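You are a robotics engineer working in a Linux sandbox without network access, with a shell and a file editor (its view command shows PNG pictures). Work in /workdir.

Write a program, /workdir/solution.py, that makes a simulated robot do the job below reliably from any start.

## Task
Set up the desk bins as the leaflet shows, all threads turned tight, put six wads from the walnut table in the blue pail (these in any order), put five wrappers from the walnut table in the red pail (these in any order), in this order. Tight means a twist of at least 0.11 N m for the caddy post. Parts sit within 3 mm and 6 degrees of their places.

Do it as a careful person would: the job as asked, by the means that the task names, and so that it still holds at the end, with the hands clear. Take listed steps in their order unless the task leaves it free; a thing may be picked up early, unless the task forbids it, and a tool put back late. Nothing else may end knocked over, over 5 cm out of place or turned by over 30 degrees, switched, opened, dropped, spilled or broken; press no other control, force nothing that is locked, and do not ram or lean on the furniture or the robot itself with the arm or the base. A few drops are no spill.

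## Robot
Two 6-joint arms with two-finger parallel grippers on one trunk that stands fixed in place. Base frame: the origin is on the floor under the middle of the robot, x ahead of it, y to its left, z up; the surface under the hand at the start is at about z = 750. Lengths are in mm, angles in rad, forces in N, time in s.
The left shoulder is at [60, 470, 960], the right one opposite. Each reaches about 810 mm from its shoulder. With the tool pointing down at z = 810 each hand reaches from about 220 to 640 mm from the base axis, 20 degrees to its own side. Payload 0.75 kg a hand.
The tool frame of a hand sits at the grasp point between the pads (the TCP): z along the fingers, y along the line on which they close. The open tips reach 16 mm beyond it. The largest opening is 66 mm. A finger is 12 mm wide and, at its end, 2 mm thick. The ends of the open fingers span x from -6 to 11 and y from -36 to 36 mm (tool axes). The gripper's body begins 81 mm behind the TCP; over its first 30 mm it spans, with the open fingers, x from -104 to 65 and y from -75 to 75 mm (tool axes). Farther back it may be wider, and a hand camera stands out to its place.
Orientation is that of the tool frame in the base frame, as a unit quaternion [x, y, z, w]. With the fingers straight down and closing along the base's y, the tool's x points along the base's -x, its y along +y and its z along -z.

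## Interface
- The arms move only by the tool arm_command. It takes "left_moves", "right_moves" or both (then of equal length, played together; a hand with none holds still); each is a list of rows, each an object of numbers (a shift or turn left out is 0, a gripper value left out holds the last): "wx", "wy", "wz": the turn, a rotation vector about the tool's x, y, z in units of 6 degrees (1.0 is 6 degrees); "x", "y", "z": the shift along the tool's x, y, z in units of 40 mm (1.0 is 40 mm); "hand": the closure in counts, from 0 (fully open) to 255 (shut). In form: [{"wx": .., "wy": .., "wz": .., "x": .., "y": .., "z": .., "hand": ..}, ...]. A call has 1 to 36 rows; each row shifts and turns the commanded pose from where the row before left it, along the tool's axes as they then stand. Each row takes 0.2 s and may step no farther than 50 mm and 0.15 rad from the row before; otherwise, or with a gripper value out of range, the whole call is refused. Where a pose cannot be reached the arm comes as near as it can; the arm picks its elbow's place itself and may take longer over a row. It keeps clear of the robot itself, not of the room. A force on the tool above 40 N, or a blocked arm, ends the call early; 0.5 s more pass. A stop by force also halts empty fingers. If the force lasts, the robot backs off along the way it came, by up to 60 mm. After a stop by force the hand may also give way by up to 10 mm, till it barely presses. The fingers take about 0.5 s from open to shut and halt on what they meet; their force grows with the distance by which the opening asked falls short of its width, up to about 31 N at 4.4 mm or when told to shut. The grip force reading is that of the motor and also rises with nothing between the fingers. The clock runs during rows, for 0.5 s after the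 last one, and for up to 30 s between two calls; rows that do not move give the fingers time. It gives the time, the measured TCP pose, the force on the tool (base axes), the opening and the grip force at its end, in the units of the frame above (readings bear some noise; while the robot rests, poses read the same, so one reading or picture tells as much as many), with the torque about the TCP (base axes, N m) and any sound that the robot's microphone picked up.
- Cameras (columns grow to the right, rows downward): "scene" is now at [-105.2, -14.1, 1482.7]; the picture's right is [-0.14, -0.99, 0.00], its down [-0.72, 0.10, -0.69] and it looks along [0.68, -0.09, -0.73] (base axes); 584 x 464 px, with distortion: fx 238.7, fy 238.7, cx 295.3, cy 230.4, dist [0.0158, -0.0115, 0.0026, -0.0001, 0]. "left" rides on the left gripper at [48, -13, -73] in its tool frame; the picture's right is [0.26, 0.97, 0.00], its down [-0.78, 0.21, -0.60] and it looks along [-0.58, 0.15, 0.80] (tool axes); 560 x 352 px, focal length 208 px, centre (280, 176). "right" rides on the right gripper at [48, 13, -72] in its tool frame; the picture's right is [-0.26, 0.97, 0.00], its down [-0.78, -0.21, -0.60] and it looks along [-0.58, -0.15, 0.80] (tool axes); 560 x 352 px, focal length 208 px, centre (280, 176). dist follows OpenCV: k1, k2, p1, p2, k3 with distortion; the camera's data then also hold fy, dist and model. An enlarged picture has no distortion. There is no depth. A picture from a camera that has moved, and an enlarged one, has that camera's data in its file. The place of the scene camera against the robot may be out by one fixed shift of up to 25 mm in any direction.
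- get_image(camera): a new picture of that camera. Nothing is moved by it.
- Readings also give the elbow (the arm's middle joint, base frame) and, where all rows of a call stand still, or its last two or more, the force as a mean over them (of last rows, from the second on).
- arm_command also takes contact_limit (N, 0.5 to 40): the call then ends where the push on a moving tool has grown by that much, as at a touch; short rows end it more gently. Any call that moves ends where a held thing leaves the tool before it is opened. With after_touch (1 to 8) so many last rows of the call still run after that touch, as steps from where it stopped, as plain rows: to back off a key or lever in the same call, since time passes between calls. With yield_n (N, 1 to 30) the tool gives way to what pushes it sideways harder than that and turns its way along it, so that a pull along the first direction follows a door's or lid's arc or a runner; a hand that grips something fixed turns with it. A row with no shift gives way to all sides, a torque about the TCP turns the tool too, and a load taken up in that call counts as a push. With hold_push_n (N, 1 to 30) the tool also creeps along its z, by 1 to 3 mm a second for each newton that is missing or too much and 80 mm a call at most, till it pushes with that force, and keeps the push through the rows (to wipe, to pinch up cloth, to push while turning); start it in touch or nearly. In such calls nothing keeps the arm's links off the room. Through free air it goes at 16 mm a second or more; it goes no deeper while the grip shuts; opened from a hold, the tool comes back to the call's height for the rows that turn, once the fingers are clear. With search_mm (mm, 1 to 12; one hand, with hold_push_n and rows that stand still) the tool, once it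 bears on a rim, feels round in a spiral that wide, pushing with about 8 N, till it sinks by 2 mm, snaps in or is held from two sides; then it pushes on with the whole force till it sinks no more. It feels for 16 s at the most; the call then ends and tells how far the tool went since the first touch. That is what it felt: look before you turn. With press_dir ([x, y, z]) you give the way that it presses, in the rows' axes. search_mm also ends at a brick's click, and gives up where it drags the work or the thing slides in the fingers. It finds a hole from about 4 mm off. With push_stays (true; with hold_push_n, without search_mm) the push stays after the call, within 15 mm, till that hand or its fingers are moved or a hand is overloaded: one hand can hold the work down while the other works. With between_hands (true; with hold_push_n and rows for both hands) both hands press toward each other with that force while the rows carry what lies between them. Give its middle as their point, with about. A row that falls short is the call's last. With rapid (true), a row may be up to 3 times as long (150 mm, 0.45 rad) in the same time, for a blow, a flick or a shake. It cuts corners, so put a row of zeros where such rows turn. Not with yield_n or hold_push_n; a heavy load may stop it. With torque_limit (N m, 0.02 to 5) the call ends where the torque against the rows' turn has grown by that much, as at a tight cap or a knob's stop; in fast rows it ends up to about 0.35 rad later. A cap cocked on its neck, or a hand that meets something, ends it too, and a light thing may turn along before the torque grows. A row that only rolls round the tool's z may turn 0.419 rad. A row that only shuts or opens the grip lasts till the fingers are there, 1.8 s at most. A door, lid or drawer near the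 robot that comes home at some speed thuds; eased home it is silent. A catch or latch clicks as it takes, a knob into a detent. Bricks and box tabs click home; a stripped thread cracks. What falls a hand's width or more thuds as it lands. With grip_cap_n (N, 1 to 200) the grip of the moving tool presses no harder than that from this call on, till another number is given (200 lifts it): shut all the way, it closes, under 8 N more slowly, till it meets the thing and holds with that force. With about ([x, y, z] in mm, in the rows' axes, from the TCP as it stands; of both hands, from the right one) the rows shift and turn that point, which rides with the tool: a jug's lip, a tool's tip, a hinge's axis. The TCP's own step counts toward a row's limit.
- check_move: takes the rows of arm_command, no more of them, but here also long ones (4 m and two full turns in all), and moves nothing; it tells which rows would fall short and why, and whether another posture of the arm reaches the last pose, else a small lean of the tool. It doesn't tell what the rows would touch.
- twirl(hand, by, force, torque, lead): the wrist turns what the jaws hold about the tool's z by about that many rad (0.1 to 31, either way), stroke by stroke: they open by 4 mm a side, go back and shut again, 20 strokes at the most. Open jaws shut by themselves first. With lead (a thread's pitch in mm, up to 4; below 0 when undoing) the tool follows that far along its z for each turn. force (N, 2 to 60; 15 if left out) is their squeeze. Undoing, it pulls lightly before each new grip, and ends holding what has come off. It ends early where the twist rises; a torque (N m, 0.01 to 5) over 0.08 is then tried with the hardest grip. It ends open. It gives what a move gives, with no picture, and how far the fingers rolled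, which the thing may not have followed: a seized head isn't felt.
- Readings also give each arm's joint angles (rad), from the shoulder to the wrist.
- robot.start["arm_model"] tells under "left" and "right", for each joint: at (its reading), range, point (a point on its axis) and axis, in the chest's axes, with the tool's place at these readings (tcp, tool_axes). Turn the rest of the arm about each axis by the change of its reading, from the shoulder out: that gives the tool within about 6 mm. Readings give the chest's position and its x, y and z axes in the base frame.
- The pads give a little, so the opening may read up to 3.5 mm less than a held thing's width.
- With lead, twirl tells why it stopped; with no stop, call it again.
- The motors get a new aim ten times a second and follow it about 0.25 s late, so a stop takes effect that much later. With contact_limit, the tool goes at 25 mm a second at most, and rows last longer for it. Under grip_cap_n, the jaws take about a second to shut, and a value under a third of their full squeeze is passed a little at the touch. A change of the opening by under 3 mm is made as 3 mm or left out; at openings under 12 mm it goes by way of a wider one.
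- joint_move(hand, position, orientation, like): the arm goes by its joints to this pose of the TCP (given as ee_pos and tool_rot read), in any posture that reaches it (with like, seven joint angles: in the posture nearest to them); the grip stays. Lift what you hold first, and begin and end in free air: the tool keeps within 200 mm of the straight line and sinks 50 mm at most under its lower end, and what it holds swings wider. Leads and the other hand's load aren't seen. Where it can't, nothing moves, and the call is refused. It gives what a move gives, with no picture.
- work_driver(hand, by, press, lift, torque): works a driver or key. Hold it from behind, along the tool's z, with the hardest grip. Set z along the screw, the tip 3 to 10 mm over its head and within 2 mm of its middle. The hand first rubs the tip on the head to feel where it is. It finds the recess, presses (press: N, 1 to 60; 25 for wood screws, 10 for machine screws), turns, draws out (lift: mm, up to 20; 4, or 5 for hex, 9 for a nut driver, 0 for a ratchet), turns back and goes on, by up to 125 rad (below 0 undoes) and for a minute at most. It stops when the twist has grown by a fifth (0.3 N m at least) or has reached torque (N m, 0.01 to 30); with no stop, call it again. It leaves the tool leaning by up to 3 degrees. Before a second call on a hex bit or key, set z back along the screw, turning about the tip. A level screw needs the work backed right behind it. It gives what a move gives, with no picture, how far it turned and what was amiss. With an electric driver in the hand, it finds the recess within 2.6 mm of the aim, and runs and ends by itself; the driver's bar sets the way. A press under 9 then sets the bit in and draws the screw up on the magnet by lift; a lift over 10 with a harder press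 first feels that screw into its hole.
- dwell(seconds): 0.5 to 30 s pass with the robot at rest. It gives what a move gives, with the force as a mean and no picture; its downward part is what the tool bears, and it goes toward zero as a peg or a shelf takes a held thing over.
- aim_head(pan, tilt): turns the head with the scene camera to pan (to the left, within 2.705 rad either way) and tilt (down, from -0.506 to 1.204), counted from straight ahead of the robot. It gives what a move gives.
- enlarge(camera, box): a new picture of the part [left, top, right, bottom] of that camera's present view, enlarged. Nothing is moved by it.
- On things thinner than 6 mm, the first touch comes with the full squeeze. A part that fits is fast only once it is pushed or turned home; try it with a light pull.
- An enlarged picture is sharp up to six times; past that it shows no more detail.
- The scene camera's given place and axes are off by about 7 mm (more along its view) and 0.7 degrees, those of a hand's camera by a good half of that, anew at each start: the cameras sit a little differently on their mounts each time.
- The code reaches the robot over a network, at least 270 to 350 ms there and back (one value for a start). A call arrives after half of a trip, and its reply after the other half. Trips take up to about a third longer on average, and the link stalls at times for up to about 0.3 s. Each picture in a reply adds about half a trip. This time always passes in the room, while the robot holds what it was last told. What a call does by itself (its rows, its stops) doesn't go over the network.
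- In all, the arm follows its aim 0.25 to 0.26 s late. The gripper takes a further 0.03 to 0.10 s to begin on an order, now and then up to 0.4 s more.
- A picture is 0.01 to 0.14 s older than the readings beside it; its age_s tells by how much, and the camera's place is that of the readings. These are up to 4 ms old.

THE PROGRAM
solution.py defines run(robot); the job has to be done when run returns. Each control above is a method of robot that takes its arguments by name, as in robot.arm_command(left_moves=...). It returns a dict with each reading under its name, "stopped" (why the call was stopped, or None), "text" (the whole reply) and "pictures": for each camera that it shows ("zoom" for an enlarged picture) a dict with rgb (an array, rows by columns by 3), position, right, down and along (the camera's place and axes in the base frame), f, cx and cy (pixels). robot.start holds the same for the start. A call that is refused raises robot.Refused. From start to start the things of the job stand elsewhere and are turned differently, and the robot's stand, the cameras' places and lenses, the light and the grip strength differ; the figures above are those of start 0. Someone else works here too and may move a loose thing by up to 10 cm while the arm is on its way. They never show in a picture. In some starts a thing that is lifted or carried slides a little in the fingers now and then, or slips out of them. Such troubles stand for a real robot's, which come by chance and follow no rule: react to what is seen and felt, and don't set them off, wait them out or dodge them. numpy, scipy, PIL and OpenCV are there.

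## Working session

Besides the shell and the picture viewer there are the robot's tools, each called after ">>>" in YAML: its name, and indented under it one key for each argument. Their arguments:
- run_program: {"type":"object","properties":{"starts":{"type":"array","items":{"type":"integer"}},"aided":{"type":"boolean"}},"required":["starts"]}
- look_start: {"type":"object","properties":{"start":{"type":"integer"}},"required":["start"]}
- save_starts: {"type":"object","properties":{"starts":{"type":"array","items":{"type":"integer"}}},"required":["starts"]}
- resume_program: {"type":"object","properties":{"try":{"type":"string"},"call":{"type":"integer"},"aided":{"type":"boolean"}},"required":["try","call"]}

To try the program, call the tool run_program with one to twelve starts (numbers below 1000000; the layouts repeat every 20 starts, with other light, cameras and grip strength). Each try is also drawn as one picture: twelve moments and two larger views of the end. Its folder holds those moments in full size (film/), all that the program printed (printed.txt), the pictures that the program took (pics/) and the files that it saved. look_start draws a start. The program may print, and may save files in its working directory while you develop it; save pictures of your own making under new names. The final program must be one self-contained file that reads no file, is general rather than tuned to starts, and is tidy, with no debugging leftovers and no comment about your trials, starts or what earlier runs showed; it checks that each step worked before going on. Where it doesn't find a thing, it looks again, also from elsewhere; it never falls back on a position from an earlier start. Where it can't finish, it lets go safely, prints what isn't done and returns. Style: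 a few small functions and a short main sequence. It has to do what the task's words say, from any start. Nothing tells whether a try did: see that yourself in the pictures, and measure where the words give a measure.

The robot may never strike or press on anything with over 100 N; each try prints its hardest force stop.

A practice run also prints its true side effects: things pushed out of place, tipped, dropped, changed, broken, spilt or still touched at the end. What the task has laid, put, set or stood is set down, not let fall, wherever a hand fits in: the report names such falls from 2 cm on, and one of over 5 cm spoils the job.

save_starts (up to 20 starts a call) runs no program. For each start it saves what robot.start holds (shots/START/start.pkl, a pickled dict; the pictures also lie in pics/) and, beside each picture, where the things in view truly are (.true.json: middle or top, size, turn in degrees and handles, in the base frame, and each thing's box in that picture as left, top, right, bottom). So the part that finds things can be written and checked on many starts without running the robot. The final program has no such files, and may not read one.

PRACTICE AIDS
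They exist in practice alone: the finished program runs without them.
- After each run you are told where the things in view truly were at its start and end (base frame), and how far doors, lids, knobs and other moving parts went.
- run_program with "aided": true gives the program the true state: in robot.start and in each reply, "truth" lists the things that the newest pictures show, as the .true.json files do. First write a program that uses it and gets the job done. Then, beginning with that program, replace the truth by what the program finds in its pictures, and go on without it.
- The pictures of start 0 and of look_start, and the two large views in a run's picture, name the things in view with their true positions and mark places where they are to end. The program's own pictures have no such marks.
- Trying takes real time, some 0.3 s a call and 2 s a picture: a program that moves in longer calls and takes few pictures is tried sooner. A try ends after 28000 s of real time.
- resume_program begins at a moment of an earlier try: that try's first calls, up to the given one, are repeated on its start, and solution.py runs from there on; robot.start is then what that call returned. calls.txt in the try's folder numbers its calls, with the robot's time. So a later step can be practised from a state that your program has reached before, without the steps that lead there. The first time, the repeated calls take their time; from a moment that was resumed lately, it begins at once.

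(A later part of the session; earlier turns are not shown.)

```bash
cd /workdir && wc -l src/* && cat src/10_geometry.py src/20_shapes.py
```

```text
  103 src/10_geometry.py
  134 src/20_shapes.py
  300 src/30_vision.py
  264 src/40_arm.py
  138 src/50_bench.py
  177 src/60_routes.py
  330 src/70_handling.py
   84 src/75_caddy.py
  287 src/80_steps.py
   92 src/85_litter.py
   77 src/90_main.py
 1986 total
"""Assembles the desk bins after their leaflet, then sorts the litter into them.

Lengths are in mm and angles in rad. Poses are 4x4 matrices in the base frame, with the table at
z = TABLE. The scene camera and both arms are first calibrated on the caddy, whose shape is known.
"""
import contextlib
import itertools
from dataclasses import dataclass, replace

import cv2
import numpy as np
from scipy.optimize import least_squares
from scipy.spatial.transform import Rotation

TABLE = 750.0
DEG = np.pi / 180
X, Y, Z = 0, 1, 2
inverse = np.linalg.inv


class Trouble(Exception):
    """A step has not worked."""


# ---------------------------------------------------------------- geometry

def unit(vectors):
    return vectors / (np.linalg.norm(vectors, axis=-1, keepdims=True) + 1e-12)


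def wrap(angle):
    return (angle + np.pi) % (2 * np.pi) - np.pi


def slide(x=0.0, y=0.0, z=0.0):
    """A shift; arrays give a stack of poses."""
    shift = np.stack(np.broadcast_arrays(x, y, z), -1)
    pose = np.tile(np.eye(4), shift.shape[:-1] + (1, 1))
    pose[..., :3, 3] = shift
    return pose


def spin(axis, angle):
    """A turn about X, Y or Z; an array gives a stack of poses."""
    i, j = (axis + 1) % 3, (axis + 2) % 3
    pose = np.tile(np.eye(4), np.shape(angle) + (1, 1))
    pose[..., i, i] = pose[..., j, j] = np.cos(angle)
    pose[..., j, i] = np.sin(angle)
    pose[..., i, j] = -np.sin(angle)
    return pose


def frame(origin, axes):
    pose = slide(*origin)
    pose[:3, :3] = Rotation.from_matrix(axes).as_matrix()
    return pose


def nudged(pose, change):
    """The pose shifted by change[:3] and turned about its origin by the rotation vector change[3:]."""
    return frame(pose[:3, 3] + change[:3], Rotation.from_rotvec(change[3:]).as_matrix() @ pose[:3, :3])


def change_between(start, end):
    turn = Rotation.from_matrix(end[..., :3, :3] @ np.swapaxes(start[..., :3, :3], -1, -2))
    return np.concatenate([end[..., :3, 3] - start[..., :3, 3], turn.as_rotvec()], -1)


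def apply(pose, points):
    return np.asarray(points, float) @ np.swapaxes(pose[..., :3, :3], -1, -2) + (
        pose[:3, 3] if pose.ndim == 2 else pose[..., None, :3, 3])


def on_table(x, y, yaw=0.0, lift=0.0):
    return slide(x, y, TABLE + lift) @ spin(Z, yaw)


def yaw_of(pose):
    return np.arctan2(pose[1, 0], pose[0, 0])


def tilt_of(pose):
    return np.arccos(np.clip(pose[2, 2], -1, 1))


def distance(a, b):
    return np.linalg.norm(a[..., :2, 3] - b[..., :2, 3], axis=-1)


def circle(radius, z, x=0.0, y=0.0, count=72):
    angle = np.linspace(0, 2 * np.pi, count, endpoint=False)
    return np.stack([x + radius * np.cos(angle), y + radius * np.sin(angle), np.full(count, z)], 1)


def lathe(*profile, x=0.0, y=0.0):
    return np.vstack([circle(radius, z, x, y) for radius, z in profile])


def block(*axes):
    """All points that take one value from each axis."""
    return np.array(list(itertools.product(*axes)), float)


# ---------------------------------------------------------------- the parts of the kit

@dataclass(eq=False)
class Piece:
    """A convex piece of one colour, given by its corners.

    A flat piece with a window shows within that window, where no later piece hides it.
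    The colour 'lit' stands for a grey top that is lighter than the wall below its edge;
    a 'cover' hides what is behind it, but its own outline is not relied on.
    """
    colour: str
    corners: np.ndarray
    window: np.ndarray = None
    hole: bool = False

    def moved(self, pose):
        return replace(self, corners=apply(pose, self.corners), window=None if self.window is None else apply(pose, self.window))

    def above(self, level):
        return np.maximum(self.corners, [-np.inf, -np.inf, level])


@dataclass(eq=False)
class Part:
    """Its frame lies in the middle of its foot, with z up and -y to its front.

    Tubes (x, y, middle radius, half thickness, bottom, top) are the room that a hand has to leave it.
    The lowest mm of it, up to sunk, may be hidden by what it stands in.
    """
    name: str
    pieces: list
    tubes: list
    radius: float
    height: float
    sunk: float = 0.0
    yaws: tuple = (0.0,)

    @property
    def colour(self):
        return self.pieces[0].colour

    @property
    def corners(self):
        return np.vstack([piece.corners for piece in self.pieces])

    @property
    def round(self):
        return all(x == y == 0 for x, y, *_ in self.tubes)


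WELL_X, WELL_Y, WELL_TOP, SLOT_Y, SLOT_TOP, PLATE = 80.0, 14.0, 30.0, -60.5, 21.7, 8.0


def in_any_colour(part):
    return replace(part, pieces=[replace(piece, colour='any') if piece.window is None else piece for piece in part.pieces])


def with_lit_top(corners):
    return [Piece('grey', corners), Piece('lit', corners[corners[:, 2] == corners[:, 2].max()], window=corners)]


def caddy_pieces():
    pieces = with_lit_top(np.vstack([lathe((14.8, 0), (14.8, PLATE), x=x, y=y) for x in (-135, 135) for y in (-58.8, 58.8)]))
    for x in (-WELL_X, WELL_X):
        pieces += with_lit_top(block((x - 40, x + 40), (SLOT_Y - 7.5, SLOT_Y + 7.5), (PLATE, SLOT_TOP)))
    for colour, x in (('blue', -WELL_X), ('red', WELL_X)):
        pieces += with_lit_top(lathe((56.8, PLATE), (56.8, WELL_TOP), x=x, y=WELL_Y))
        pieces.append(Piece(colour, circle(30, PLATE + 0.4, x, WELL_Y), window=circle(51, WELL_TOP, x, WELL_Y)))
    return pieces


def caddy_tubes():
    tubes = [(x, y, 0, 42, 0, PLATE) for x in (-112, -56, 0, 56, 112) for y in (-36, 36)] + [(0, WELL_Y, 0, 5, 0, 30)]
    for x in (-WELL_X, WELL_X):
        tubes += [(x, WELL_Y, 54.5, 2.5, 0, 30)] + [(x + along, SLOT_Y, 0, 8, 0, 22) for along in (-33, -16, 0, 16, 33)]
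    return tubes


def pail(colour):
    tubes = [(0, 0, 50.5, 2, 0, 45), (0, 0, 53.5, 2, 45, 85), (0, 0, 56.2, 1.8, 85, 120)]
    return Part(f'{colour} pail', [Piece(colour, lathe((46, 0), (49, 2.7), (58, 120)))], tubes, 58, 120)


def ring(colour):
    pieces = [Piece(colour, lathe((62.8, 0), (62.8, 10.3), (61, 15.5))),
              Piece(colour, circle(52.4, 15), window=circle(58, 0), hole=True)]
    return Part(f'{colour} ring', pieces, [(0, 0, 57.7, 5.3, 0, 16)], 63, 16)


def sign(colour):
    return Part(f'{colour} sign', [Piece(colour, block((-34.8, 34.8), (-2, 2), (0, 41.8)))],
                [(x, 0, 0, 2, 0, 42) for x in np.linspace(-33, 33, 9)], 35, 42, 22, tuple(np.arange(-180, 0, 10) * DEG))


def scrap(name):
    """A piece of litter; its x is its long way."""
    length, width, height = (45, 36, 26) if name == 'wad' else (66, 40, 20)
    tubes = [(x * (length - width) / 2, 0, 0, width / 2, 0, height) for x in (-1, 1)]
    corners = block((-length / 2, length / 2), (-width / 2, width / 2), (0, height))
    return Part(name, [Piece('any', corners)], tubes, length / 2 + 3, height)


CADDY = Part('caddy', caddy_pieces(), caddy_tubes(), 165, 30, PLATE - 0.5)
POST = Part('post', [Piece('grey', lathe((10.9, 0), (10.9, 139))), Piece('grey', lathe((6, 139), (6, 151)))],
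            [(0, 0, 0, 11.5, 0, 152)], 12, 152, 50)
KNOB = Part('knob', [Piece('orange', lathe((20, 18), (20, 27), (19, 29.3), (14, 32), (4, 34))),
                     Piece('orange', lathe((14, 0), (14, 18)))], [(0, 0, 0, 14, 0, 18), (0, 0, 0, 20, 18, 34)], 20, 34)
BLUE_PAIL, RED_PAIL = pail('blue'), pail('red')
YELLOW_RING, GREEN_RING = ring('yellow'), ring('green')
RING_OF = {BLUE_PAIL: YELLOW_RING, RED_PAIL: GREEN_RING}
BLUE_SIGN, RED_SIGN = SIGNS = sign('blue'), sign('red')
RACK = Part('rack', [Piece('any', block((-52, 52), (-52, 58), (0, 29)))],
            [(x, y, 0, 30, 0, 29) for x in (-24, 24) for y in (-24, 28)], 75, 29)
RACK_FLOOR = 8.0
OWL = ((-5, 52, 13, 11, 1), (-13.3, 74.5, 9, 9.5, 1), (0.8, 74.5, 9, 9.5, 1),  # belly and eyes: degrees from the pail's front,
       (-13, 75, 4, 4.5, 0.4), (0.2, 75, 4, 4.5, 0.4))  # height, half width, half height, paleness
SEATS = {POST: slide(0, WELL_Y, 16), KNOB: slide(0, WELL_Y, 156),
         BLUE_PAIL: slide(-WELL_X, WELL_Y, PLATE), RED_PAIL: slide(WELL_X, WELL_Y, PLATE),
         YELLOW_RING: slide(-WELL_X, WELL_Y, 116), GREEN_RING: slide(WELL_X, WELL_Y, 116),
         BLUE_SIGN: slide(-WELL_X, SLOT_Y, PLATE), RED_SIGN: slide(WELL_X, SLOT_Y, PLATE)}


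def hidden_foot(part):
    """How much of a part's foot may be hidden when it is in its seat."""
    return max(WELL_TOP - SEATS[part][2, 3], 0)


def assembly(mounted):
    """The caddy and the parts on it as one shape; those that have play in their seats only cover it."""
    pieces = [Piece(piece.colour if part in (POST, KNOB) else 'cover', apply(SEATS[part], piece.corners))
              for part in SEATS if part in mounted for piece in part.pieces if not piece.hole]
    return replace(CADDY, pieces=CADDY.pieces + pieces)
```

```bash
cd /workdir && cat src/30_vision.py
```

```text
# ---------------------------------------------------------------- seeing

HUES = {'red': (-5, 14, 0.42), 'orange': (25, 11, 0.58), 'yellow': (54, 16, 0.35),
        'green': (130, 35, 0.25), 'blue': (217, 18, 0.45)}  # hue, its spread, least saturation
ON_TABLE = np.array([30, 30, 0.01, 1e-5, 1e-5, 0.3])  # how far a pose may differ from its guess
AHEAD = np.array([5, 0.01, 0.01, 1e-5, 1e-5, 1e-5])
FREE = np.array([30, 30, 30, 0.3, 0.3, 0.3])


class View:
    """A picture and the pose of its camera; hidden marks the pixels that show the robot's fingers."""

    def __init__(self, picture, pose):
        self.rgb = cv2.GaussianBlur(picture['rgb'].astype(np.float32), (0, 0), 0.9)
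        self.hsv = cv2.cvtColor(self.rgb, cv2.COLOR_RGB2HSV)
        self.f, self.centre, self.pose = picture['f'], np.array([picture['cx'], picture['cy']]) - 0.5, pose
        self.hidden = np.zeros(self.rgb.shape[:2], np.uint8)
        self.masks = {}

    def project(self, points):
        local = (points - self.pose[:3, 3]) @ self.pose[:3, :3]
        return self.centre + self.f * local[..., :2] / np.maximum(local[..., 2:], 5)

    def at_height(self, pixels, z):
        ray = np.insert((np.asarray(pixels) - self.centre) / self.f, 2, 1, axis=-1) @ self.pose[:3, :3].T
        return self.pose[:3, 3] + ray * (z - self.pose[2, 3]) / np.minimum(ray[..., 2:], -0.05)

    def scale(self, points):
        """Pixels to the mm."""
        return self.f / np.maximum((points - self.pose[:3, 3]) @ self.pose[:3, 2], 5)

    def mask(self, colour):
        if colour not in self.masks:
            hue, saturation, value = cv2.split(self.hsv)
            if colour == 'any':
                mask = value >= 0
            elif colour in ('grey', 'lit'):  # no warmer than the robot's own black
                warmth = (self.rgb[..., 0] - self.rgb[..., 2] - 1) / (value + 0.01)
                mask = (saturation < 0.42) & (warmth < np.clip(np.median(np.r_[warmth[self.hidden > 0], 0]), 0.08, 0.3))
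            else:
                middle, spread, least = HUES[colour]
                mask = (abs((hue - middle + 180) % 360 - 180) < spread) & (saturation > least) & (value > 14)
            self.masks[colour] = (mask & (self.hidden == 0)).astype(np.uint8)
        return self.masks[colour]

    def cover(self, points, image=None, value=1):
        """Paints the convex hull of the points."""
        image = np.zeros_like(self.hidden) if image is None else image
        hull = cv2.convexHull(np.clip(self.project(points) * 16, -1e6, 1e6).round().astype(np.int32))
        return cv2.fillConvexPoly(image, hull, value, shift=4)

    def silhouette(self, part, pose, colour=None, above=0):
        image = np.zeros_like(self.hidden)
        for piece in (piece for piece in part.pieces if piece.colour != 'lit'):
            area = self.cover(apply(pose, piece.above(above)))
            if piece.window is not None:
                area &= self.cover(apply(pose, piece.window))
            image[area > 0] = not piece.hole and colour in (None, piece.colour)
        return image


def sample(image, pixels, outside=0):
    pixels = pixels.astype(np.float32)
    return cv2.remap(image, pixels[..., 0], pixels[..., 1], cv2.INTER_LINEAR, borderValue=outside)


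def depth_in(hull, pixels):
    """How far the pixels lie inside a convex polygon."""
    along = unit(np.roll(hull, -1, 0) - hull)
    inward = np.stack([-along[:, 1], along[:, 0]], 1)
    return (pixels @ inward.T - (hull * inward).sum(1)).min(1)


def hull_of(view, points):
    pixels = view.project(points)
    order = cv2.convexHull(pixels.astype(np.float32), returnPoints=False)[:, 0]
    return order, pixels[order]


def outline(view, part, pose):
    """For each piece: its colour, the points on its visible outline and their outward normals in the picture."""
    hulls = {piece: hull_of(view, apply(pose, piece.corners)) for piece in part.pieces}
    for index, (piece, (order, hull)) in enumerate(hulls.items()):
        steps = np.roll(hull, -1, 0) - hull
        ends = np.cumsum(np.linalg.norm(steps, axis=1))
        places = np.interp(np.linspace(0, ends[-1], int(np.clip(ends[-1] / 5, 24, 160)), endpoint=False),
                           np.r_[0, ends], np.arange(len(ends) + 1))
        side = places.astype(int)
        corners = piece.corners[order]
        points = corners[side] + (np.roll(corners, -1, 0) - corners)[side] * (places - side)[:, None]
        normals = unit(np.stack([steps[side, 1], -steps[side, 0]], 1))
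        pixels = view.project(apply(pose, points))
        seen = points[:, 2] >= part.sunk
        if piece.window is None:
            covers = [cover for other, (_, cover) in hulls.items() if other is not piece and other.window is None]
        else:
            seen &= depth_in(hull_of(view, apply(pose, piece.window))[1], pixels) > 2
            covers = [hull_of(view, apply(pose, other.above(points[0, 2])))[1] for other in part.pieces[index:]
                      if other.window is None and other.corners[:, 2].max() > points[0, 2] + 1]
        for cover in covers:
            seen &= depth_in(cover, pixels) < -1
        if seen.any() and piece.colour != 'cover':
            yield piece.colour, points[seen], normals[seen] * (-1 if piece.hole else 1)


def find_edges(view, colour, pixels, normals, reach):
    """Seeks the edge of a colour along each normal; gives where it is, whether it was found, and whether it is in view."""
    offsets = np.arange(-reach - 3, reach + 3.1, 0.5)
    line = pixels[:, None] + normals[:, None] * offsets[:, None]
    across = 1.5 * np.stack([-normals[:, 1], normals[:, 0]], 1)[:, None]
    rgb = sum(sample(view.rgb, line + k * across) for k in (-1, 0, 1)) / 3
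    steps, inside = rgb[:, 5:-7] - rgb[:, 7:-5], sample(view.mask(colour).astype(np.float32), line)
    slope = steps.mean(2) if colour == 'lit' else np.linalg.norm(steps, axis=2)
    apart = 1 if colour == 'lit' else 1 - 0.8 * inside[:, 12:]
    free = sample((view.hidden == 0).astype(np.float32), line) > 0.99
    free = free[:, :-12] & free[:, 12:] & free[:, 6:-6]
    offsets = offsets[6:-6]
    score = slope * inside[:, :-12] * apart * free * np.exp(-0.5 * (offsets / reach) ** 2)
    score = score[:, 1:-1] * (slope[:, 1:-1] >= np.maximum(slope[:, :-2], slope[:, 2:]))
    best, rows = score.argmax(1) + 1, np.arange(len(pixels))
    before, peak, after = (slope[rows, best + k] for k in (-1, 0, 1))
    offset = offsets[best] + 0.25 * (before - after) / np.minimum(before - 2 * peak + after, -1e-6)
    return pixels + normals * offset[:, None], score.max(1) > 0.5, free[:, len(offsets) // 2]


def fit(sights, guess, spread, reaches=(7, 4, 2, 1.2), edges=outline):
    """Draws the outline of a shape onto the edges in the pictures; sights are pairs of a view and the shape.

    Gives the pose and the share of the visible outline that lies on an edge.
    """
    pose, share = guess, 0.0
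    if getattr(sights[0][1], 'round', False):
        spread = np.r_[spread[:5], 1e-5]
    for reach in reaches:
        matches, in_view = [], 0
        for view, shape in sights:
            for colour, points, normals in edges(view, shape, pose):
                placed = apply(pose, points)
                span = float(np.clip(reach * np.median(view.scale(placed)), 2, 40))
                targets, found, free = find_edges(view, colour, view.project(placed), normals, span)
                matches.append((view, points[found], normals[found], targets[found], span))
                in_view += free.sum()
        for _ in range(4):
            normal, gradient, close = np.diag(spread ** -2.0), change_between(pose, guess) / spread ** 2, 0
            for view, points, normals, targets, span in matches:
                placed = apply(pose, points)
                pixels, scale = view.project(placed), view.scale(placed)
                miss = ((targets - pixels) * normals).sum(1)
                outward = -((pixels - view.centre) * normals).sum(1) / view.f
                pull = np.column_stack([normals, outward]) @ view.pose[:3, :3].T * scale[:, None]
                rows = np.hstack([pull, np.cross(placed - pose[:3, 3], pull)])
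                weight = 0.3 / (1 + (miss / max(0.7, span / 4)) ** 2)
                normal += rows.T @ (rows * weight[:, None])
                gradient += rows.T @ (weight * miss)
                close += (abs(miss) < np.maximum(1.2, 0.7 * scale)).sum()
            pose = nudged(pose, np.linalg.solve(normal, gradient))
            share = close / max(in_view, 30)
    return pose, share


def best_shift(view, part, pose, slack):
    """Slides the part's silhouette over the mask of its colour; gives the best score and the pose there."""
    middle = apply(pose, [0, 0, part.height / 2])
    margin = int(np.clip(5 * view.scale(middle), 2, 12))
    shape, whole = view.silhouette(part, pose, part.colour, part.sunk), view.silhouette(part, pose, part.colour)
    around = cv2.dilate(shape, np.ones((2 * margin + 1,) * 2, np.uint8))
    if shape.sum() < 20:
        return -1.0, pose
    x, y, width, height = cv2.boundingRect(around)
    around &= 1 - whole
    template = (shape / shape.sum() - 0.7 * around / max(around.sum(), 1))[y:y + height, x:x + width]
    pad = int(slack * view.scale(middle)) + 1
    mask = np.pad(view.mask(part.colour), pad)[y:y + height + 2 * pad, x:x + width + 2 * pad]
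    scores = cv2.matchTemplate(mask.astype(np.float32), template.astype(np.float32), cv2.TM_CCORR)
    _, score, _, peak = cv2.minMaxLoc(scores)
    moved = view.at_height(view.project(middle) + np.array(peak) - pad, middle[2])
    return score, slide(*(moved - middle)) @ pose


def blobs(view, mask, z, least_area):
    """The middles, at height z, of the mask's patches that are at least so large (mm^2)."""
    _, _, stats, middles = cv2.connectedComponentsWithStats(mask)
    points = view.at_height(middles[1:], z)
    return points[stats[1:, cv2.CC_STAT_AREA] > least_area * view.scale(points) ** 2]


def search(view, part, guesses, slack):
    """The best match of a part near any of the guessed poses, and its score."""
    score, pose = max((best_shift(view, part, guess, slack) for guess in guesses), key=lambda found: found[0], default=(-1, None))
    return (score, pose) if pose is None else best_shift(view, part, pose, 15)


def match(view, part, guess):
    """The pose of a part that is at the guess or near it; else None."""
    pose, share = fit([(view, part)], guess, ON_TABLE)
    if share < 0.6:
        pose, share = fit([(view, part)], search(view, part, [guess], 35)[1], ON_TABLE)
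    return pose if share > 0.5 else None


def find_owl(view, pose):
    """The pose of a pail with the yaw that its owl shows; None where the owl does not face the camera."""
    facing = on_table(*pose[:2, 3], np.arctan2(*(view.pose - pose)[1::-1, 3]) + np.pi / 2, pose[2, 3] - TABLE)
    degrees, z = np.meshgrid(np.arange(-75, 75.1, 0.5), np.arange(36, 92.0))
    wall = (48.8 + 0.077 * z)[..., None] * np.stack([np.sin(degrees * DEG), -np.cos(degrees * DEG), 0 * z], -1)
    rgb = sample(view.rgb, view.project(apply(facing, wall + z[..., None] * [0, 0, 1]))) + 1
    pattern = np.zeros(z.shape, np.float32)
    for middle, height, half_width, half_height, pale in OWL:
        pattern[np.hypot((degrees - middle) / half_width, (z - height) / half_height) < 1] = pale
    pattern = cv2.GaussianBlur(pattern, (0, 0), 1.5)[:, abs(degrees[0] + 5) < 18.1]
    scores = cv2.matchTemplate(rgb.min(2) / rgb.max(2), pattern, cv2.TM_CCOEFF_NORMED)[0]
    return facing @ spin(Z, (degrees[0, scores.argmax()] + 23) * DEG) if scores.max() > 0.6 else None


def stitch(tiles):
    """One picture from enlarged pictures that share a camera."""
    f = tiles[0]['f']
    corners = np.array([(np.array(corner) - [tile['cx'], tile['cy']]) * f / tile['f']
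                        for tile in tiles for corner in ((0, 0), tile['rgb'].shape[1::-1])])
    cx, cy = -corners.min(0)
    rgb = np.zeros((*np.ptp(corners, axis=0).astype(int)[::-1], 3), np.uint8)
    for tile in tiles:
        k = f / tile['f']
        warp = np.array([[k, 0, cx - 0.5 - k * (tile['cx'] - 0.5)], [0, k, cy - 0.5 - k * (tile['cy'] - 0.5)]])
        cv2.warpAffine(tile['rgb'], warp, rgb.shape[1::-1], rgb, borderMode=cv2.BORDER_TRANSPARENT)
    return dict(tiles[0], rgb=rgb, cx=cx, cy=cy)


def disc(diameter):
    return cv2.getStructuringElement(cv2.MORPH_ELLIPSE, (int(diameter) | 1,) * 2)


class TableMap:
    """A view redrawn as from straight above, at the height of the litter, without the parts that are known."""

    def __init__(self, view, xs, ys, known, whole_table=False):
        self.eye, self.cell = view.pose[:3, 3], 1.5 if whole_table else 0.5
        grid = np.meshgrid(np.arange(*xs, self.cell), np.arange(*ys, self.cell), [TABLE + 12], indexing='ij')
        self.points = np.stack(grid, -1)[:, :, 0]
        pixels = view.project(self.points)
        blur = 0.4 * self.cell * view.scale(self.points.mean((0, 1)))
        colour = np.log((8 if whole_table else 30) + sample(cv2.GaussianBlur(view.rgb, (0, 0), blur) if blur > 0.8 else view.rgb, pixels))
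        covered = view.hidden | (view.hsv[..., 2] < 0.5)
        for part, pose in known.items():
            covered |= view.silhouette(part, pose)
        self.open = 1 - cv2.dilate(sample(covered, pixels, 1), self.disc(13 if whole_table else 7))
        if whole_table:
            self.open &= self.between_edges(colour)
        self.light = colour.mean(2)
        grain = abs(self.light - cv2.GaussianBlur(self.light, (0, 0), 2.5))
        self.rough = (cv2.GaussianBlur(grain, (0, 0), 2) > (0.04 if whole_table else 0.025)) & self.open
        self.yellow = sample(view.mask('yellow'), pixels)
        self.bare = self.open & (1 - cv2.morphologyEx(self.rough, cv2.MORPH_OPEN, self.disc(10)))

    def disc(self, diameter):
        return disc(diameter / self.cell)

    def between_edges(self, colour):
        """Marks the columns between the table's left and right edge."""
        ys = self.points[0, :, 1]
        steps = np.linalg.norm(np.roll(colour, 4, 1) - np.roll(colour, -4, 1), axis=2)
        edges = ys[np.ma.median(np.ma.array(steps, mask=self.open == 0), axis=0).filled(1) > 0.13]
        return (ys > max(edges[edges < -430], default=-np.inf)) & (ys < min(edges[edges > 430], default=np.inf))

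    def leaflet(self):
        """Points on the largest patterned thing at the back of the table."""
        behind = (self.points[..., 0] > 640) & (abs(self.points[..., 1]) < 470)
        _, labels, stats, _ = cv2.connectedComponentsWithStats(self.rough & behind)
        cells = labels == 1 + np.argmax(np.r_[stats[1:, cv2.CC_STAT_AREA], 0])
        return self.points[cells & (cells.sum() > 2500)][:, :2]

    def litter(self):
        """The kind and pose of each crumpled thing."""
        solid = cv2.morphologyEx(self.rough | self.yellow & self.open, cv2.MORPH_CLOSE, self.disc(8))
        count, labels = cv2.connectedComponents(cv2.morphologyEx(solid, cv2.MORPH_OPEN, self.disc(19)))
        for label in range(1, count):
            patch = labels == label
            around = self.light[(cv2.dilate(patch.astype(np.uint8), self.disc(22)) > patch) & (self.open > 0)]
            for cells in self.split(np.argwhere(patch)):
                points, yellow, light = (layer[tuple(cells.T)] for layer in (self.points, self.yellow, self.light))
                middle = points.mean(0)
                smear = 5 * (middle - self.eye)[:2] / (middle - self.eye)[2]
                sizes, axes = np.linalg.eigh(np.cov(points[:, :2].T) - np.outer(smear, smear))
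                pale = len(around) and np.percentile(light, 85) > np.median(around) + 0.05
                if len(cells) * self.cell ** 2 > 600 and sizes[1] < 28 ** 2 and (pale or yellow.mean() > 0.22):
                    yield 'wrapper' if yellow.mean() > 0.22 else 'wad', on_table(*middle[:2], np.arctan2(axes[1, 1], axes[0, 1]))

    def split(self, cells):
        """Parts a patch that is as large as two or three things."""
        count = int(len(cells) * self.cell ** 2 / 2400 + 0.4)
        if not 2 <= count <= 4:
            return [cells]
        labels = cv2.kmeans(cells.astype(np.float32), count, None, (cv2.TERM_CRITERIA_MAX_ITER, 20, 0), 3, cv2.KMEANS_PP_CENTERS)[1]
        return [cells[labels[:, 0] == k] for k in range(count)]

    def bare_spots(self, radius):
        """Places with nothing but table for that far round."""
        room = cv2.distanceTransform(np.pad(self.bare.astype(np.uint8), 1), cv2.DIST_L2, 5)[1:-1, 1:-1] * self.cell
        return self.points[::14, ::14][room[::14, ::14] > radius][:, :2]
```

```bash
cd /workdir && cat src/40_arm.py src/50_bench.py
```

```text
# ---------------------------------------------------------------- the arms

UPPER_ARM, FOREARM, HAND = 305.9, 300.0, 199.7
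JOINT_AXES = (Z, Y, Y, Z, Y, Z)
LOWEST = np.array([-2.2, -1.2, 0.36, -2.4, 0.25, -3.04])
HIGHEST = np.array([2.2, 1.39, 2.6, 2.4, 2.10, 3.04])
DOWN = spin(Y, np.pi)
STICTION = np.array([0.16, 0.7, 0.4, 0.16, 0.22, 0.18]) * DEG  # how far each joint trails its command
STIFFNESS = np.array([61, 252, 240, 47, 135, 30]) * 1000  # N mm/rad
SWAY = np.outer([-2.2, 2, -1.8, 1.6, -1.4, 1.2, -1, 0.8, -0.6, 0.4, 0], STICTION * [1, 1, -1, 1, 1, 1])
ERROR_SPREAD = np.r_[np.array([0.7, 0.7, 0.9, 2.5, 2.5, 3.5]) * DEG,  # offsets of the joints
                     12, 12, 10, 0.5 * DEG, 0.5 * DEG,  # place of the shoulder
                     0.4, 0.4, 0.8, 0.2 * DEG, 0.2 * DEG, 0.2 * DEG]  # place of the camera
FINGER = np.array([(16, -3.5, 8, 0, 2), (-20, -14, 16, 3, 18), (-47, -26, 26, 5, 28), (-80, -26, 26, 5, 28)])  # z, xs, ys
HAND_BOXES = (((-20, 35), (-75, 75), (-115, -79)), ((35, 65), (-38, 38), (-105, -72)),
              ((-104, -20), (-38, 38), (-160, -105)), ((-38, 38), (-38, 38), (-200, -115)))


def joint_frames(angles):
    """The frames of the six joints and of the tool, seen from the shoulder."""
    frames, pose = [], np.eye(4)
    for k, (axis, length) in enumerate(zip(JOINT_AXES, (0, UPPER_ARM, FOREARM, 0, 0, HAND))):
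        frames.append(pose @ spin(axis, angles[..., k]))
        pose = frames[-1] @ slide(z=length)
    return frames + [pose]


def joint_angles(tool, least_bend=0.0):
    """The angles that give the tool this pose, seen from the shoulder; a stretched arm where it is too far."""
    x, y, z = np.moveaxis(tool[..., :3, 3] - HAND * tool[..., :3, 2], -1, 0)
    bend = np.arccos(np.clip((x * x + y * y + z * z - UPPER_ARM ** 2 - FOREARM ** 2) / (2 * UPPER_ARM * FOREARM), -1, 1))
    swing, bend = np.arctan2(y, x), np.maximum(bend, least_bend)
    lift = np.arctan2(np.hypot(x, y), z) - np.arctan2(FOREARM * np.sin(bend), UPPER_ARM + FOREARM * np.cos(bend))
    wrist = spin(Y, -lift - bend) @ spin(Z, -swing) @ tool
    return np.stack([swing, lift, bend, np.arctan2(wrist[..., 1, 2], wrist[..., 0, 2]),
                     np.arccos(np.clip(wrist[..., 2, 2], -1, 1)), np.arctan2(wrist[..., 2, 1], -wrist[..., 2, 0])], -1)


def droop(angles):
    """How far the arm's weight pulls each joint from its command."""
    outreach = np.linalg.norm(joint_frames(angles)[-1][..., :2, 3], axis=-1)
    return (np.array([0, 0.1, 0.35, 0, 0, 0]) + np.multiply.outer(outreach, [0, 0.0019, 0, 0, 0, 0])) * DEG


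def leeway(angles):
    """How far the joints are from the nearest end of their ranges."""
    return np.minimum(angles - LOWEST, HIGHEST - angles).min(-1)


def paced(aims, speed):
    """Joint angles along a path through the aims, for each row of at most so many mm."""
    aims = np.vstack([np.linspace(a, b, 2 + int(abs(b - a).max() / 0.02))[:-1] for a, b in zip(aims, aims[1:])] + [aims[-1]])
    poses = joint_frames(aims)[-1]
    steps = change_between(poses[:-1], poses[1:])
    spent = np.cumsum(np.maximum(np.linalg.norm(steps[:, :3], axis=1) / speed, np.linalg.norm(steps[:, 3:], axis=1) / 0.14))
    marks = np.linspace(0, spent[-1], 2 + int(spent[-1]))[1:]
    return np.stack([np.interp(marks, np.r_[0, spent], column) for column in aims.T], 1)


def finger_points(opening, side, depths=(16, 9, 2, -6, -14, -23, -34, -47, -63, -80)):
    sections = np.stack([np.interp(np.negative(depths), -FINGER[:, 0], column) for column in FINGER.T], 1)
    points = np.vstack([block((left, (left + right) / 2, right), (inner, outer), (z,)) for z, left, right, inner, outer in sections])
    return (points + [0, opening / 2, 0]) * [1, side, 1]


def finger_edges(view, opening, pose):
    """The outline of the fingertips in the hand's camera; pose is that of the tool, taken about the camera."""
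    lines = (((13.9, 13.7, -11), (8.85, 2.8, 14.2), 12), ((6.6, 0, 16), (-2, 0, 16), 6), ((-1.8, 0.07, 14.2), (-13.9, 3.4, -20), 12))
    for (start, end, count), side in itertools.product(lines, (1, -1)):
        points = (np.linspace(start, end, count) + [0, opening / 2, 0]) * [1, side, 1] - view.pose[:3, 3]
        along = unit(np.gradient(view.project(apply(pose, points)), axis=0))
        yield 'any', points, along @ [[0, 1], [-1, 0]]


def camera_pose(picture):
    return frame(picture['position'], np.stack([picture['right'], picture['down'], picture['along']], 1))


def zoom(robot, camera, wide, pixels, margin=8):
    """An enlarged picture that holds these pixels of the camera's wide view."""
    size = np.array(wide.rgb.shape[1::-1], float)
    pixels = np.clip(pixels + 0.5, 0, size)
    extent = size * np.clip(((np.ptp(pixels, axis=0) + 2 * margin) / size).max(), 0.07, 1)
    corner = np.clip((pixels.min(0) + pixels.max(0) - extent) / 2, 0, size - extent)
    return robot.enlarge(camera=camera, box=[*map(float, corner), *map(float, corner + extent)])['pictures']['zoom']


class Arm:
    """Moves an arm to true poses, making up for its calibrated errors and for the friction in its joints."""

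    def __init__(self, robot, side):
        self.robot, self.side, self.sign = robot, side, 1 if side == 'left' else -1
        self.shoulder = slide(60, 470 * self.sign, 960)
        self.given_mount = frame((48.1, -12.7 * self.sign, -72.7), np.transpose(
            [[0.256 * self.sign, 0.9666, 0], [-0.7755, 0.2054 * self.sign, -0.597], [-0.5772, 0.1528 * self.sign, 0.8022]]))
        self.mount = self.given_mount
        self.wide = View(robot.start['pictures'][side], self.mount)
        self.error, self.sightings = np.zeros(len(ERROR_SPREAD)), []
        self.home = joint_angles(slide(220, 50 * self.sign, 120) @ DOWN)
        self.load, self.load_pose = None, None  # the part in the hand and its pose in the tool's frame
        self.snapped = False
        self.read(robot.start)
        self.aim, self.trim = self.angles - droop(self.angles), np.zeros(6)  # the command, and what it needs beyond the droop

    def read(self, reply):
        tool = frame(reply[f'{self.side}_ee_pos'], Rotation.from_quat(reply[f'{self.side}_tool_rot']).as_matrix())
        self.angles = joint_angles(inverse(self.shoulder) @ tool)
        self.opening, self.force = reply[f'{self.side}_grip_width'], np.array(reply[f'{self.side}_contact_force'])
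        self.twist = reply[f'{self.side}_wrist_torque'][Z]
        self.snapped |= 'snap' in str(reply.get('heard'))
        return reply

    def true_frames(self, angles, error=None):
        error = self.error if error is None else error
        base = nudged(self.shoulder, np.r_[error[6:11], 0])
        return [base @ pose for pose in joint_frames(angles + error[:6])]

    def angles_for(self, pose, least_bend=0.0):
        base = nudged(self.shoulder, np.r_[self.error[6:11], 0])
        return joint_angles(inverse(base) @ pose, least_bend) - self.error[:6]

    def bearing(self, pose):
        return np.arctan2(pose[..., 1, 3] - self.shoulder[1, 3], pose[..., 0, 3] - self.shoulder[0, 3])

    @property
    def pose(self):
        return self.true_frames(self.angles)[-1]

    def command(self, rows, **options):
        reply = self.read(self.robot.arm_command(**{f'{self.side}_moves': rows}, **options))
        if reply['stopped'] or 'out of reach' in reply['text']:
            self.aim = self.angles - droop(self.angles) + self.trim
        if self.load and 'left the tool' in str(reply['stopped']):
            name, self.load = self.load.name, None
            self.back_out(min(self.opening + 16, 66))
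            raise Trouble(f'the {name} has slipped out of the fingers')
        return reply

    def send(self, aims, **options):
        """Runs the command through these joint angles, one to a row; gives why it was stopped, or None."""
        poses = joint_frames(np.vstack([self.aim, aims]))[-1]
        steps = change_between(np.eye(4), inverse(poses[:-1]) @ poses[1:]) / np.repeat([40, 6 * DEG], 3)
        rows = [dict(zip(('x', 'y', 'z', 'wx', 'wy', 'wz'), map(float, step))) for step in steps]
        for first in range(0, len(rows), 36):
            reply = self.command(rows[first:first + 36], **options)
            if reply['stopped'] or 'out of reach' in reply['text']:
                return reply['stopped'] or 'out of reach'
        self.aim = aims[-1]
        return None

    def give(self, force):
        """How far the joints give under this force on the tool."""
        *joints, tool = self.true_frames(self.angles)
        levers = [np.cross(joint[:3, axis], tool[:3, 3] - joint[:3, 3]) for joint, axis in zip(joints, JOINT_AXES)]
        return np.array(levers) @ force / STIFFNESS

    def weigh(self):
        """Takes the trim of the two joints that bear the arm from the force reading."""
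        self.trim[1:3] = (self.aim + self.give(self.force) + droop(self.angles) - self.angles)[1:3]

    def follow(self, path, speed=40, push=0.0, **options):
        """Moves through a list of joint angles at so many mm a row; the command leads each joint by its friction."""
        path = np.vstack([self.angles, path])
        lead = self.trim - droop(path[1:]) + STICTION * np.tanh(np.diff(path, axis=0) / (0.1 * DEG)) - self.give([0, 0, push])
        aims = np.vstack([self.aim, np.stack([path[:-1] + lead, path[1:] + lead], 1).reshape(-1, 6)])
        return self.send(paced(aims, speed), **options)

    def line(self, start, end):
        """The joint angles along the straight line between two poses, or as near to it as the arm reaches."""
        change = change_between(start, end)
        count = 2 + int(max(np.linalg.norm(change[:3]) / 20, np.linalg.norm(change[3:]) / 0.15))
        return self.angles_for(np.array([nudged(start, change * share) for share in np.linspace(0, 1, count)]), LOWEST[2] - 0.06)

    def go(self, pose, speed=15, **options):
        return self.follow(self.line(self.pose, pose)[1:], speed, **options)

    def settle(self, pose, tolerance=0.9, tries=3):
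        """Corrects the command until the tool has come to this pose; a fading sway frees the joints from their friction."""
        goal = self.angles_for(pose, LOWEST[2] - 0.06)
        for _ in range(tries):
            off = change_between(self.pose, pose)
            if max(*abs(off[:3] / [1, 1, 2]), 100 * np.linalg.norm(off[3:])) < tolerance or self.send(goal - droop(goal) + self.trim + SWAY):
                break
            self.trim = self.trim + 0.7 * (goal - self.angles)

    def roll(self, angle, step, **options):
        """Turns the last joint alone to this angle, by so much a row."""
        aims = np.linspace(self.aim, np.r_[self.aim[:5], angle], 2 + int(abs(angle - self.aim[5]) / step))
        return self.send(np.vstack([aims[1:], aims[-1]]), **options)

    def relax(self):
        """Takes the command back to where the tool is, so that it presses on nothing; the last joint keeps its aim."""
        self.weigh()
        self.send(paced(np.array([self.aim, np.r_[(self.angles - droop(self.angles) + self.trim)[:5], self.aim[5]]]), 20))

    def grip(self, opening, **options):
        """Opens the fingers that far; 0 shuts them on what lies between."""
        if opening == 0 or abs(opening - self.opening) > 2:
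            self.command([{'hand': float(np.interp(opening, (0, 19, 35, 50, 66), (255, 180, 120, 60, 0)))}], **options)
        return self.opening

    def back_out(self, opening):
        self.grip(opening)
        self.go(self.pose @ slide(z=-45))

    def rest_at(self, angles):
        """Ends a move with a joint move, after which the commanded pose is known again."""
        tool = self.shoulder @ joint_frames(angles)[-1]
        with contextlib.suppress(self.robot.Refused):
            self.read(self.robot.joint_move(hand=self.side, position=tool[:3, 3].tolist(),
                                            orientation=Rotation.from_matrix(tool[:3, :3]).as_quat().tolist()))
            self.aim, self.trim = angles, np.zeros(6)

    def hide(self, view, whole_arm=False):
        """Marks where the fingers, or all of the arm, stand in a view."""
        for side in (1, -1):
            fingers = finger_points(self.opening - 1.6, side, (16, -20, -48)) * [1.1, 1.04, 1.03]
            view.cover(apply(self.pose, fingers), view.hidden)
        if whole_arm:
            frames = self.true_frames(self.angles)
            for pose, box in [(frames[-1], box) for box in HAND_BOXES] + [(frames[2], ((-42, 42), (-42, 42), (0, FOREARM + 40)))]:
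                view.cover(apply(pose, block(*box)), view.hidden)
        return view

    def look(self, points):
        """An enlarged view of these points from the hand's camera."""
        picture = zoom(self.robot, self.side, self.wide, self.wide.project(apply(inverse(self.pose), points)))
        self.angles = joint_angles(inverse(self.shoulder) @ camera_pose(picture) @ inverse(self.given_mount))
        return self.hide(View(picture, self.pose @ nudged(self.mount, self.error[11:])))

    def find_fingers(self):
        """Finds where the camera sits on the hand, from its pictures of the fingertips."""
        sights = []
        for opening in (36, 50, 66):
            self.grip(opening)
            picture = zoom(self.robot, self.side, self.wide, self.wide.project(block((-15, 20), (-46, 46), (-5, 16))))
            sights.append((View(picture, self.given_mount), self.opening))
        self.mount = fit_mount(sights, self.given_mount)

    def calibrate(self):
        """Fits the arm's errors to all sightings: joint angles, a landmark's pose in the camera and its true pose."""
        angles, seen, true = map(np.array, zip(*self.sightings))

        def misses(scaled):
            error = scaled * ERROR_SPREAD
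            off = change_between(true, self.true_frames(angles, error)[-1] @ nudged(self.mount, error[11:]) @ seen)
            return np.r_[(off / [0.6, 0.6, 0.8, 0.3 * DEG, 0.3 * DEG, 0.15 * DEG]).ravel(), scaled]

        self.error = least_squares(misses, self.error / ERROR_SPREAD, loss='soft_l1', f_scale=1.5).x * ERROR_SPREAD


def fit_mount(sights, mount):
    guess = slide(*mount[:3, 3])
    shifts = block(*[np.arange(-11, 11.1)] * 3)
    scores = 0
    for view, opening in sights:
        for _, points, normals in finger_edges(view, opening, guess):
            pixels = view.project(apply(guess, points[::2]) + shifts[:, None])
            step = sample(view.rgb, pixels + 4 * normals[::2]) - sample(view.rgb, pixels - 4 * normals[::2])
            scores = scores + np.minimum(np.linalg.norm(step, axis=2), 25).sum(1)
    found, share = fit(sights, slide(*shifts[scores.argmax()]) @ guess, np.repeat([3, 0.15 * DEG], 3), (1.5, 1, 0.6), finger_edges)
    return guess @ inverse(found) @ mount


# ---------------------------------------------------------------- what is where on the table

LOOSE = (BLUE_PAIL, RED_PAIL, YELLOW_RING, GREEN_RING, KNOB, RED_SIGN, BLUE_SIGN, POST)
TABLE_X, TABLE_Y = (205, 880), (-760, 760)


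class Bench:
    """The robot, and the poses of all things as they were last seen."""

    def __init__(self, robot):
        self.robot = robot
        self.left, self.right = self.arms = Arm(robot, 'left'), Arm(robot, 'right')
        self.poses, self.mounted = {}, set()
        self.wide = self.map = None
        self.decoys = []  # places where the table only looks like litter to the scene camera
        self.failures, self.chance = 0, np.random.default_rng(0)
        self.leaflet = np.array([[TABLE_X[1], -100], [TABLE_X[1], 100], [TABLE_X[1] + 50, 0]])

    def vary(self, spread, count):
        """Random numbers that grow with the failures of the present step, so that no try repeats the last."""
        return self.chance.normal(0, spread * min(self.failures, 3), count)

    def aim_head(self):
        self.robot.aim_head(pan=0, tilt=0.85)
        picture = self.robot.get_image(camera='scene')['pictures']['scene']
        self.wide = View(picture, camera_pose(picture))

    def scene_view(self, picture):
        view = View(picture, self.wide.pose)
        for arm in self.arms:
            arm.hide(view, whole_arm=True)
        return view

    def look(self, points, margin=4):
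        """An enlarged view of these points from the scene camera."""
        return self.scene_view(zoom(self.robot, 'scene', self.wide, self.wide.project(points), margin))

    def overview(self):
        pixels = self.wide.project(block(TABLE_X, TABLE_Y, (TABLE, TABLE + 20)))
        (left, top), (right, bottom) = np.clip([pixels.min(0), pixels.max(0)], 0, self.wide.rgb.shape[1::-1])
        cuts = np.linspace(left, right, 4)
        tiles = [zoom(self.robot, 'scene', self.wide, np.array([[a, top - 6], [b, bottom]]), 3) for a, b in zip(cuts, cuts[1:])]
        return self.scene_view(stitch(tiles))

    def place_caddy(self, pose):
        self.poses[CADDY] = on_table(*pose[:2, 3], yaw_of(pose))
        self.poses.update({part: self.poses[CADDY] @ SEATS[part] for part in self.mounted})

    def shape(self, part):
        """The part as it shows now."""
        if part is CADDY:
            return assembly(self.mounted)
        if RING_OF.get(part) in self.mounted:
            part_to_ring = inverse(SEATS[part]) @ SEATS[RING_OF[part]]
            pieces = part.pieces + [piece.moved(part_to_ring) for piece in RING_OF[part].pieces]
            return replace(part, pieces=pieces, sunk=hidden_foot(part))
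        return replace(part, sunk=hidden_foot(part)) if part in self.mounted else part

    def find_caddy(self, view, spread=ON_TABLE):
        """The caddy's pose: near where it was, or else where its blue and its red side show."""
        shape = self.shape(CADDY)
        sides = (blobs(view, view.mask(part.colour), TABLE + (75 if part in self.mounted else PLATE), 900) for part in (BLUE_PAIL, RED_PAIL))
        guesses = [on_table(*(blue + red)[:2] / 2, np.arctan2(*(red - blue)[1::-1])) @ slide(y=-WELL_Y)
                   for blue, red in itertools.product(*sides) if abs(np.linalg.norm((red - blue)[:2]) - 2 * WELL_X) < 25]
        best, best_share = None, 0.4
        for guess in (self.poses.get(CADDY), search(view, shape, guesses, 20)[1]):
            if guess is not None and best_share < 0.6:
                pose, share = fit([(self.look(apply(guess, shape.corners)), shape)], guess, spread, (10, 7, 4, 2) * 2 + (1.2, 1.2))
                if share > best_share:
                    best, best_share = pose, share
        if best is None:
            raise Trouble('the caddy is not to be seen')
        return best

    def find(self, part, view):
        """Seeks a loose part on the whole table; the colour of parts that were found before is passed over."""
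        lift = RACK_FLOOR if part.sunk else 0
        seeds = blobs(view, view.mask(part.colour), TABLE + lift + (part.height + part.sunk) / 2, 250)
        if part is POST and BLUE_SIGN in self.poses:
            seeds = np.vstack([seeds, apply(self.poses[BLUE_SIGN], [0, 35, 0])])
        seeds = [seed for seed in seeds if TABLE_X[0] < seed[0] < TABLE_X[1] and TABLE_Y[0] < seed[1] < TABLE_Y[1]]
        found = [search(view, part, [on_table(*seed[:2], yaw, lift) for yaw in part.yaws], part.radius + 20) for seed in seeds]
        for _, guess in sorted((match for match in found if match[0] > 0.25), key=lambda match: -match[0]):
            pose, share = fit([(view, part)], guess, ON_TABLE)
            if 0.3 < share < 0.55:
                pose, share = fit([(self.look(apply(pose, part.corners), 8), part)], pose, ON_TABLE)
            if share > 0.45:
                return pose
        return None

    def survey(self):
        """Looks at the whole table and finds the loose parts and the litter anew, but for what an arm hides."""
        view = self.overview()
        caddy = self.find_caddy(view)
        self.poses = {part: pose for part, pose in self.poses.items() if part not in (self.left.load, self.right.load)
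                      and (part in (CADDY, RACK) or (view.silhouette(part, pose) & view.hidden).any())}
        self.place_caddy(caddy)
        for part in (*self.poses, *(part for part in LOOSE if part not in (*self.mounted, self.left.load, self.right.load))):
            pose = self.poses[part] if part in self.poses else self.find(part, view)
            if pose is not None:
                self.poses[part] = pose
                if part is not RACK:
                    area = cv2.dilate(view.silhouette(part, pose, above=part.sunk), disc(5))
                    for colour in {piece.colour for piece in part.pieces}:
                        view.mask(colour)[area > 0] = 0
        for part, offset in ((BLUE_SIGN, 0), (RED_SIGN, 35)):
            if part in self.poses and part not in self.mounted:
                self.poses[RACK] = self.poses[part] @ slide(0, offset, -RACK_FLOOR)
        if BLUE_SIGN not in self.poses and RED_SIGN in self.poses and RED_SIGN not in self.mounted:
            self.poses[BLUE_SIGN] = self.poses[RACK] @ slide(z=RACK_FLOOR)  # hidden behind the red one
        self.map = TableMap(view, TABLE_X, TABLE_Y, self.poses, whole_table=True)
        self.leaflet = cv2.convexHull(np.vstack([self.leaflet, self.map.leaflet()]).astype(np.float32))[:, 0]
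        self.note_litter(self.map, self.decoys)

    def note_litter(self, table_map, passed_over=()):
        known = [*passed_over, *(self.poses[piece] for piece in self.litter('wad', 'wrapper'))]
        for name, pose in table_map.litter():
            on_the_table = depth_in(self.leaflet, pose[None, :2, 3])[0] < -8 and TABLE_X[0] < pose[0, 3] < TABLE_X[1] - 60
            if on_the_table and all(distance(pose, other) > 25 for other in known):
                self.poses[scrap(name)] = pose

    def kit(self):
        return {part: pose for part, pose in self.poses.items() if part in (CADDY, RACK, *LOOSE)}

    def room(self, changes=()):
        """The room as it is, or with some things elsewhere or, for None, gone."""
        changes = dict(changes)
        if CADDY in changes:
            changes.update({part: None if changes[CADDY] is None else changes[CADDY] @ SEATS[part] for part in self.mounted})
        return Room({part: pose for part, pose in {**self.poses, **changes}.items() if pose is not None}, self.leaflet)

    def arm_for(self, part):
        return self.left if part in (KNOB, BLUE_PAIL, YELLOW_RING) or part.name == 'wad' else self.right

    def litter(self, *names):
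        return [part for part in self.poses if part.name in names]
```

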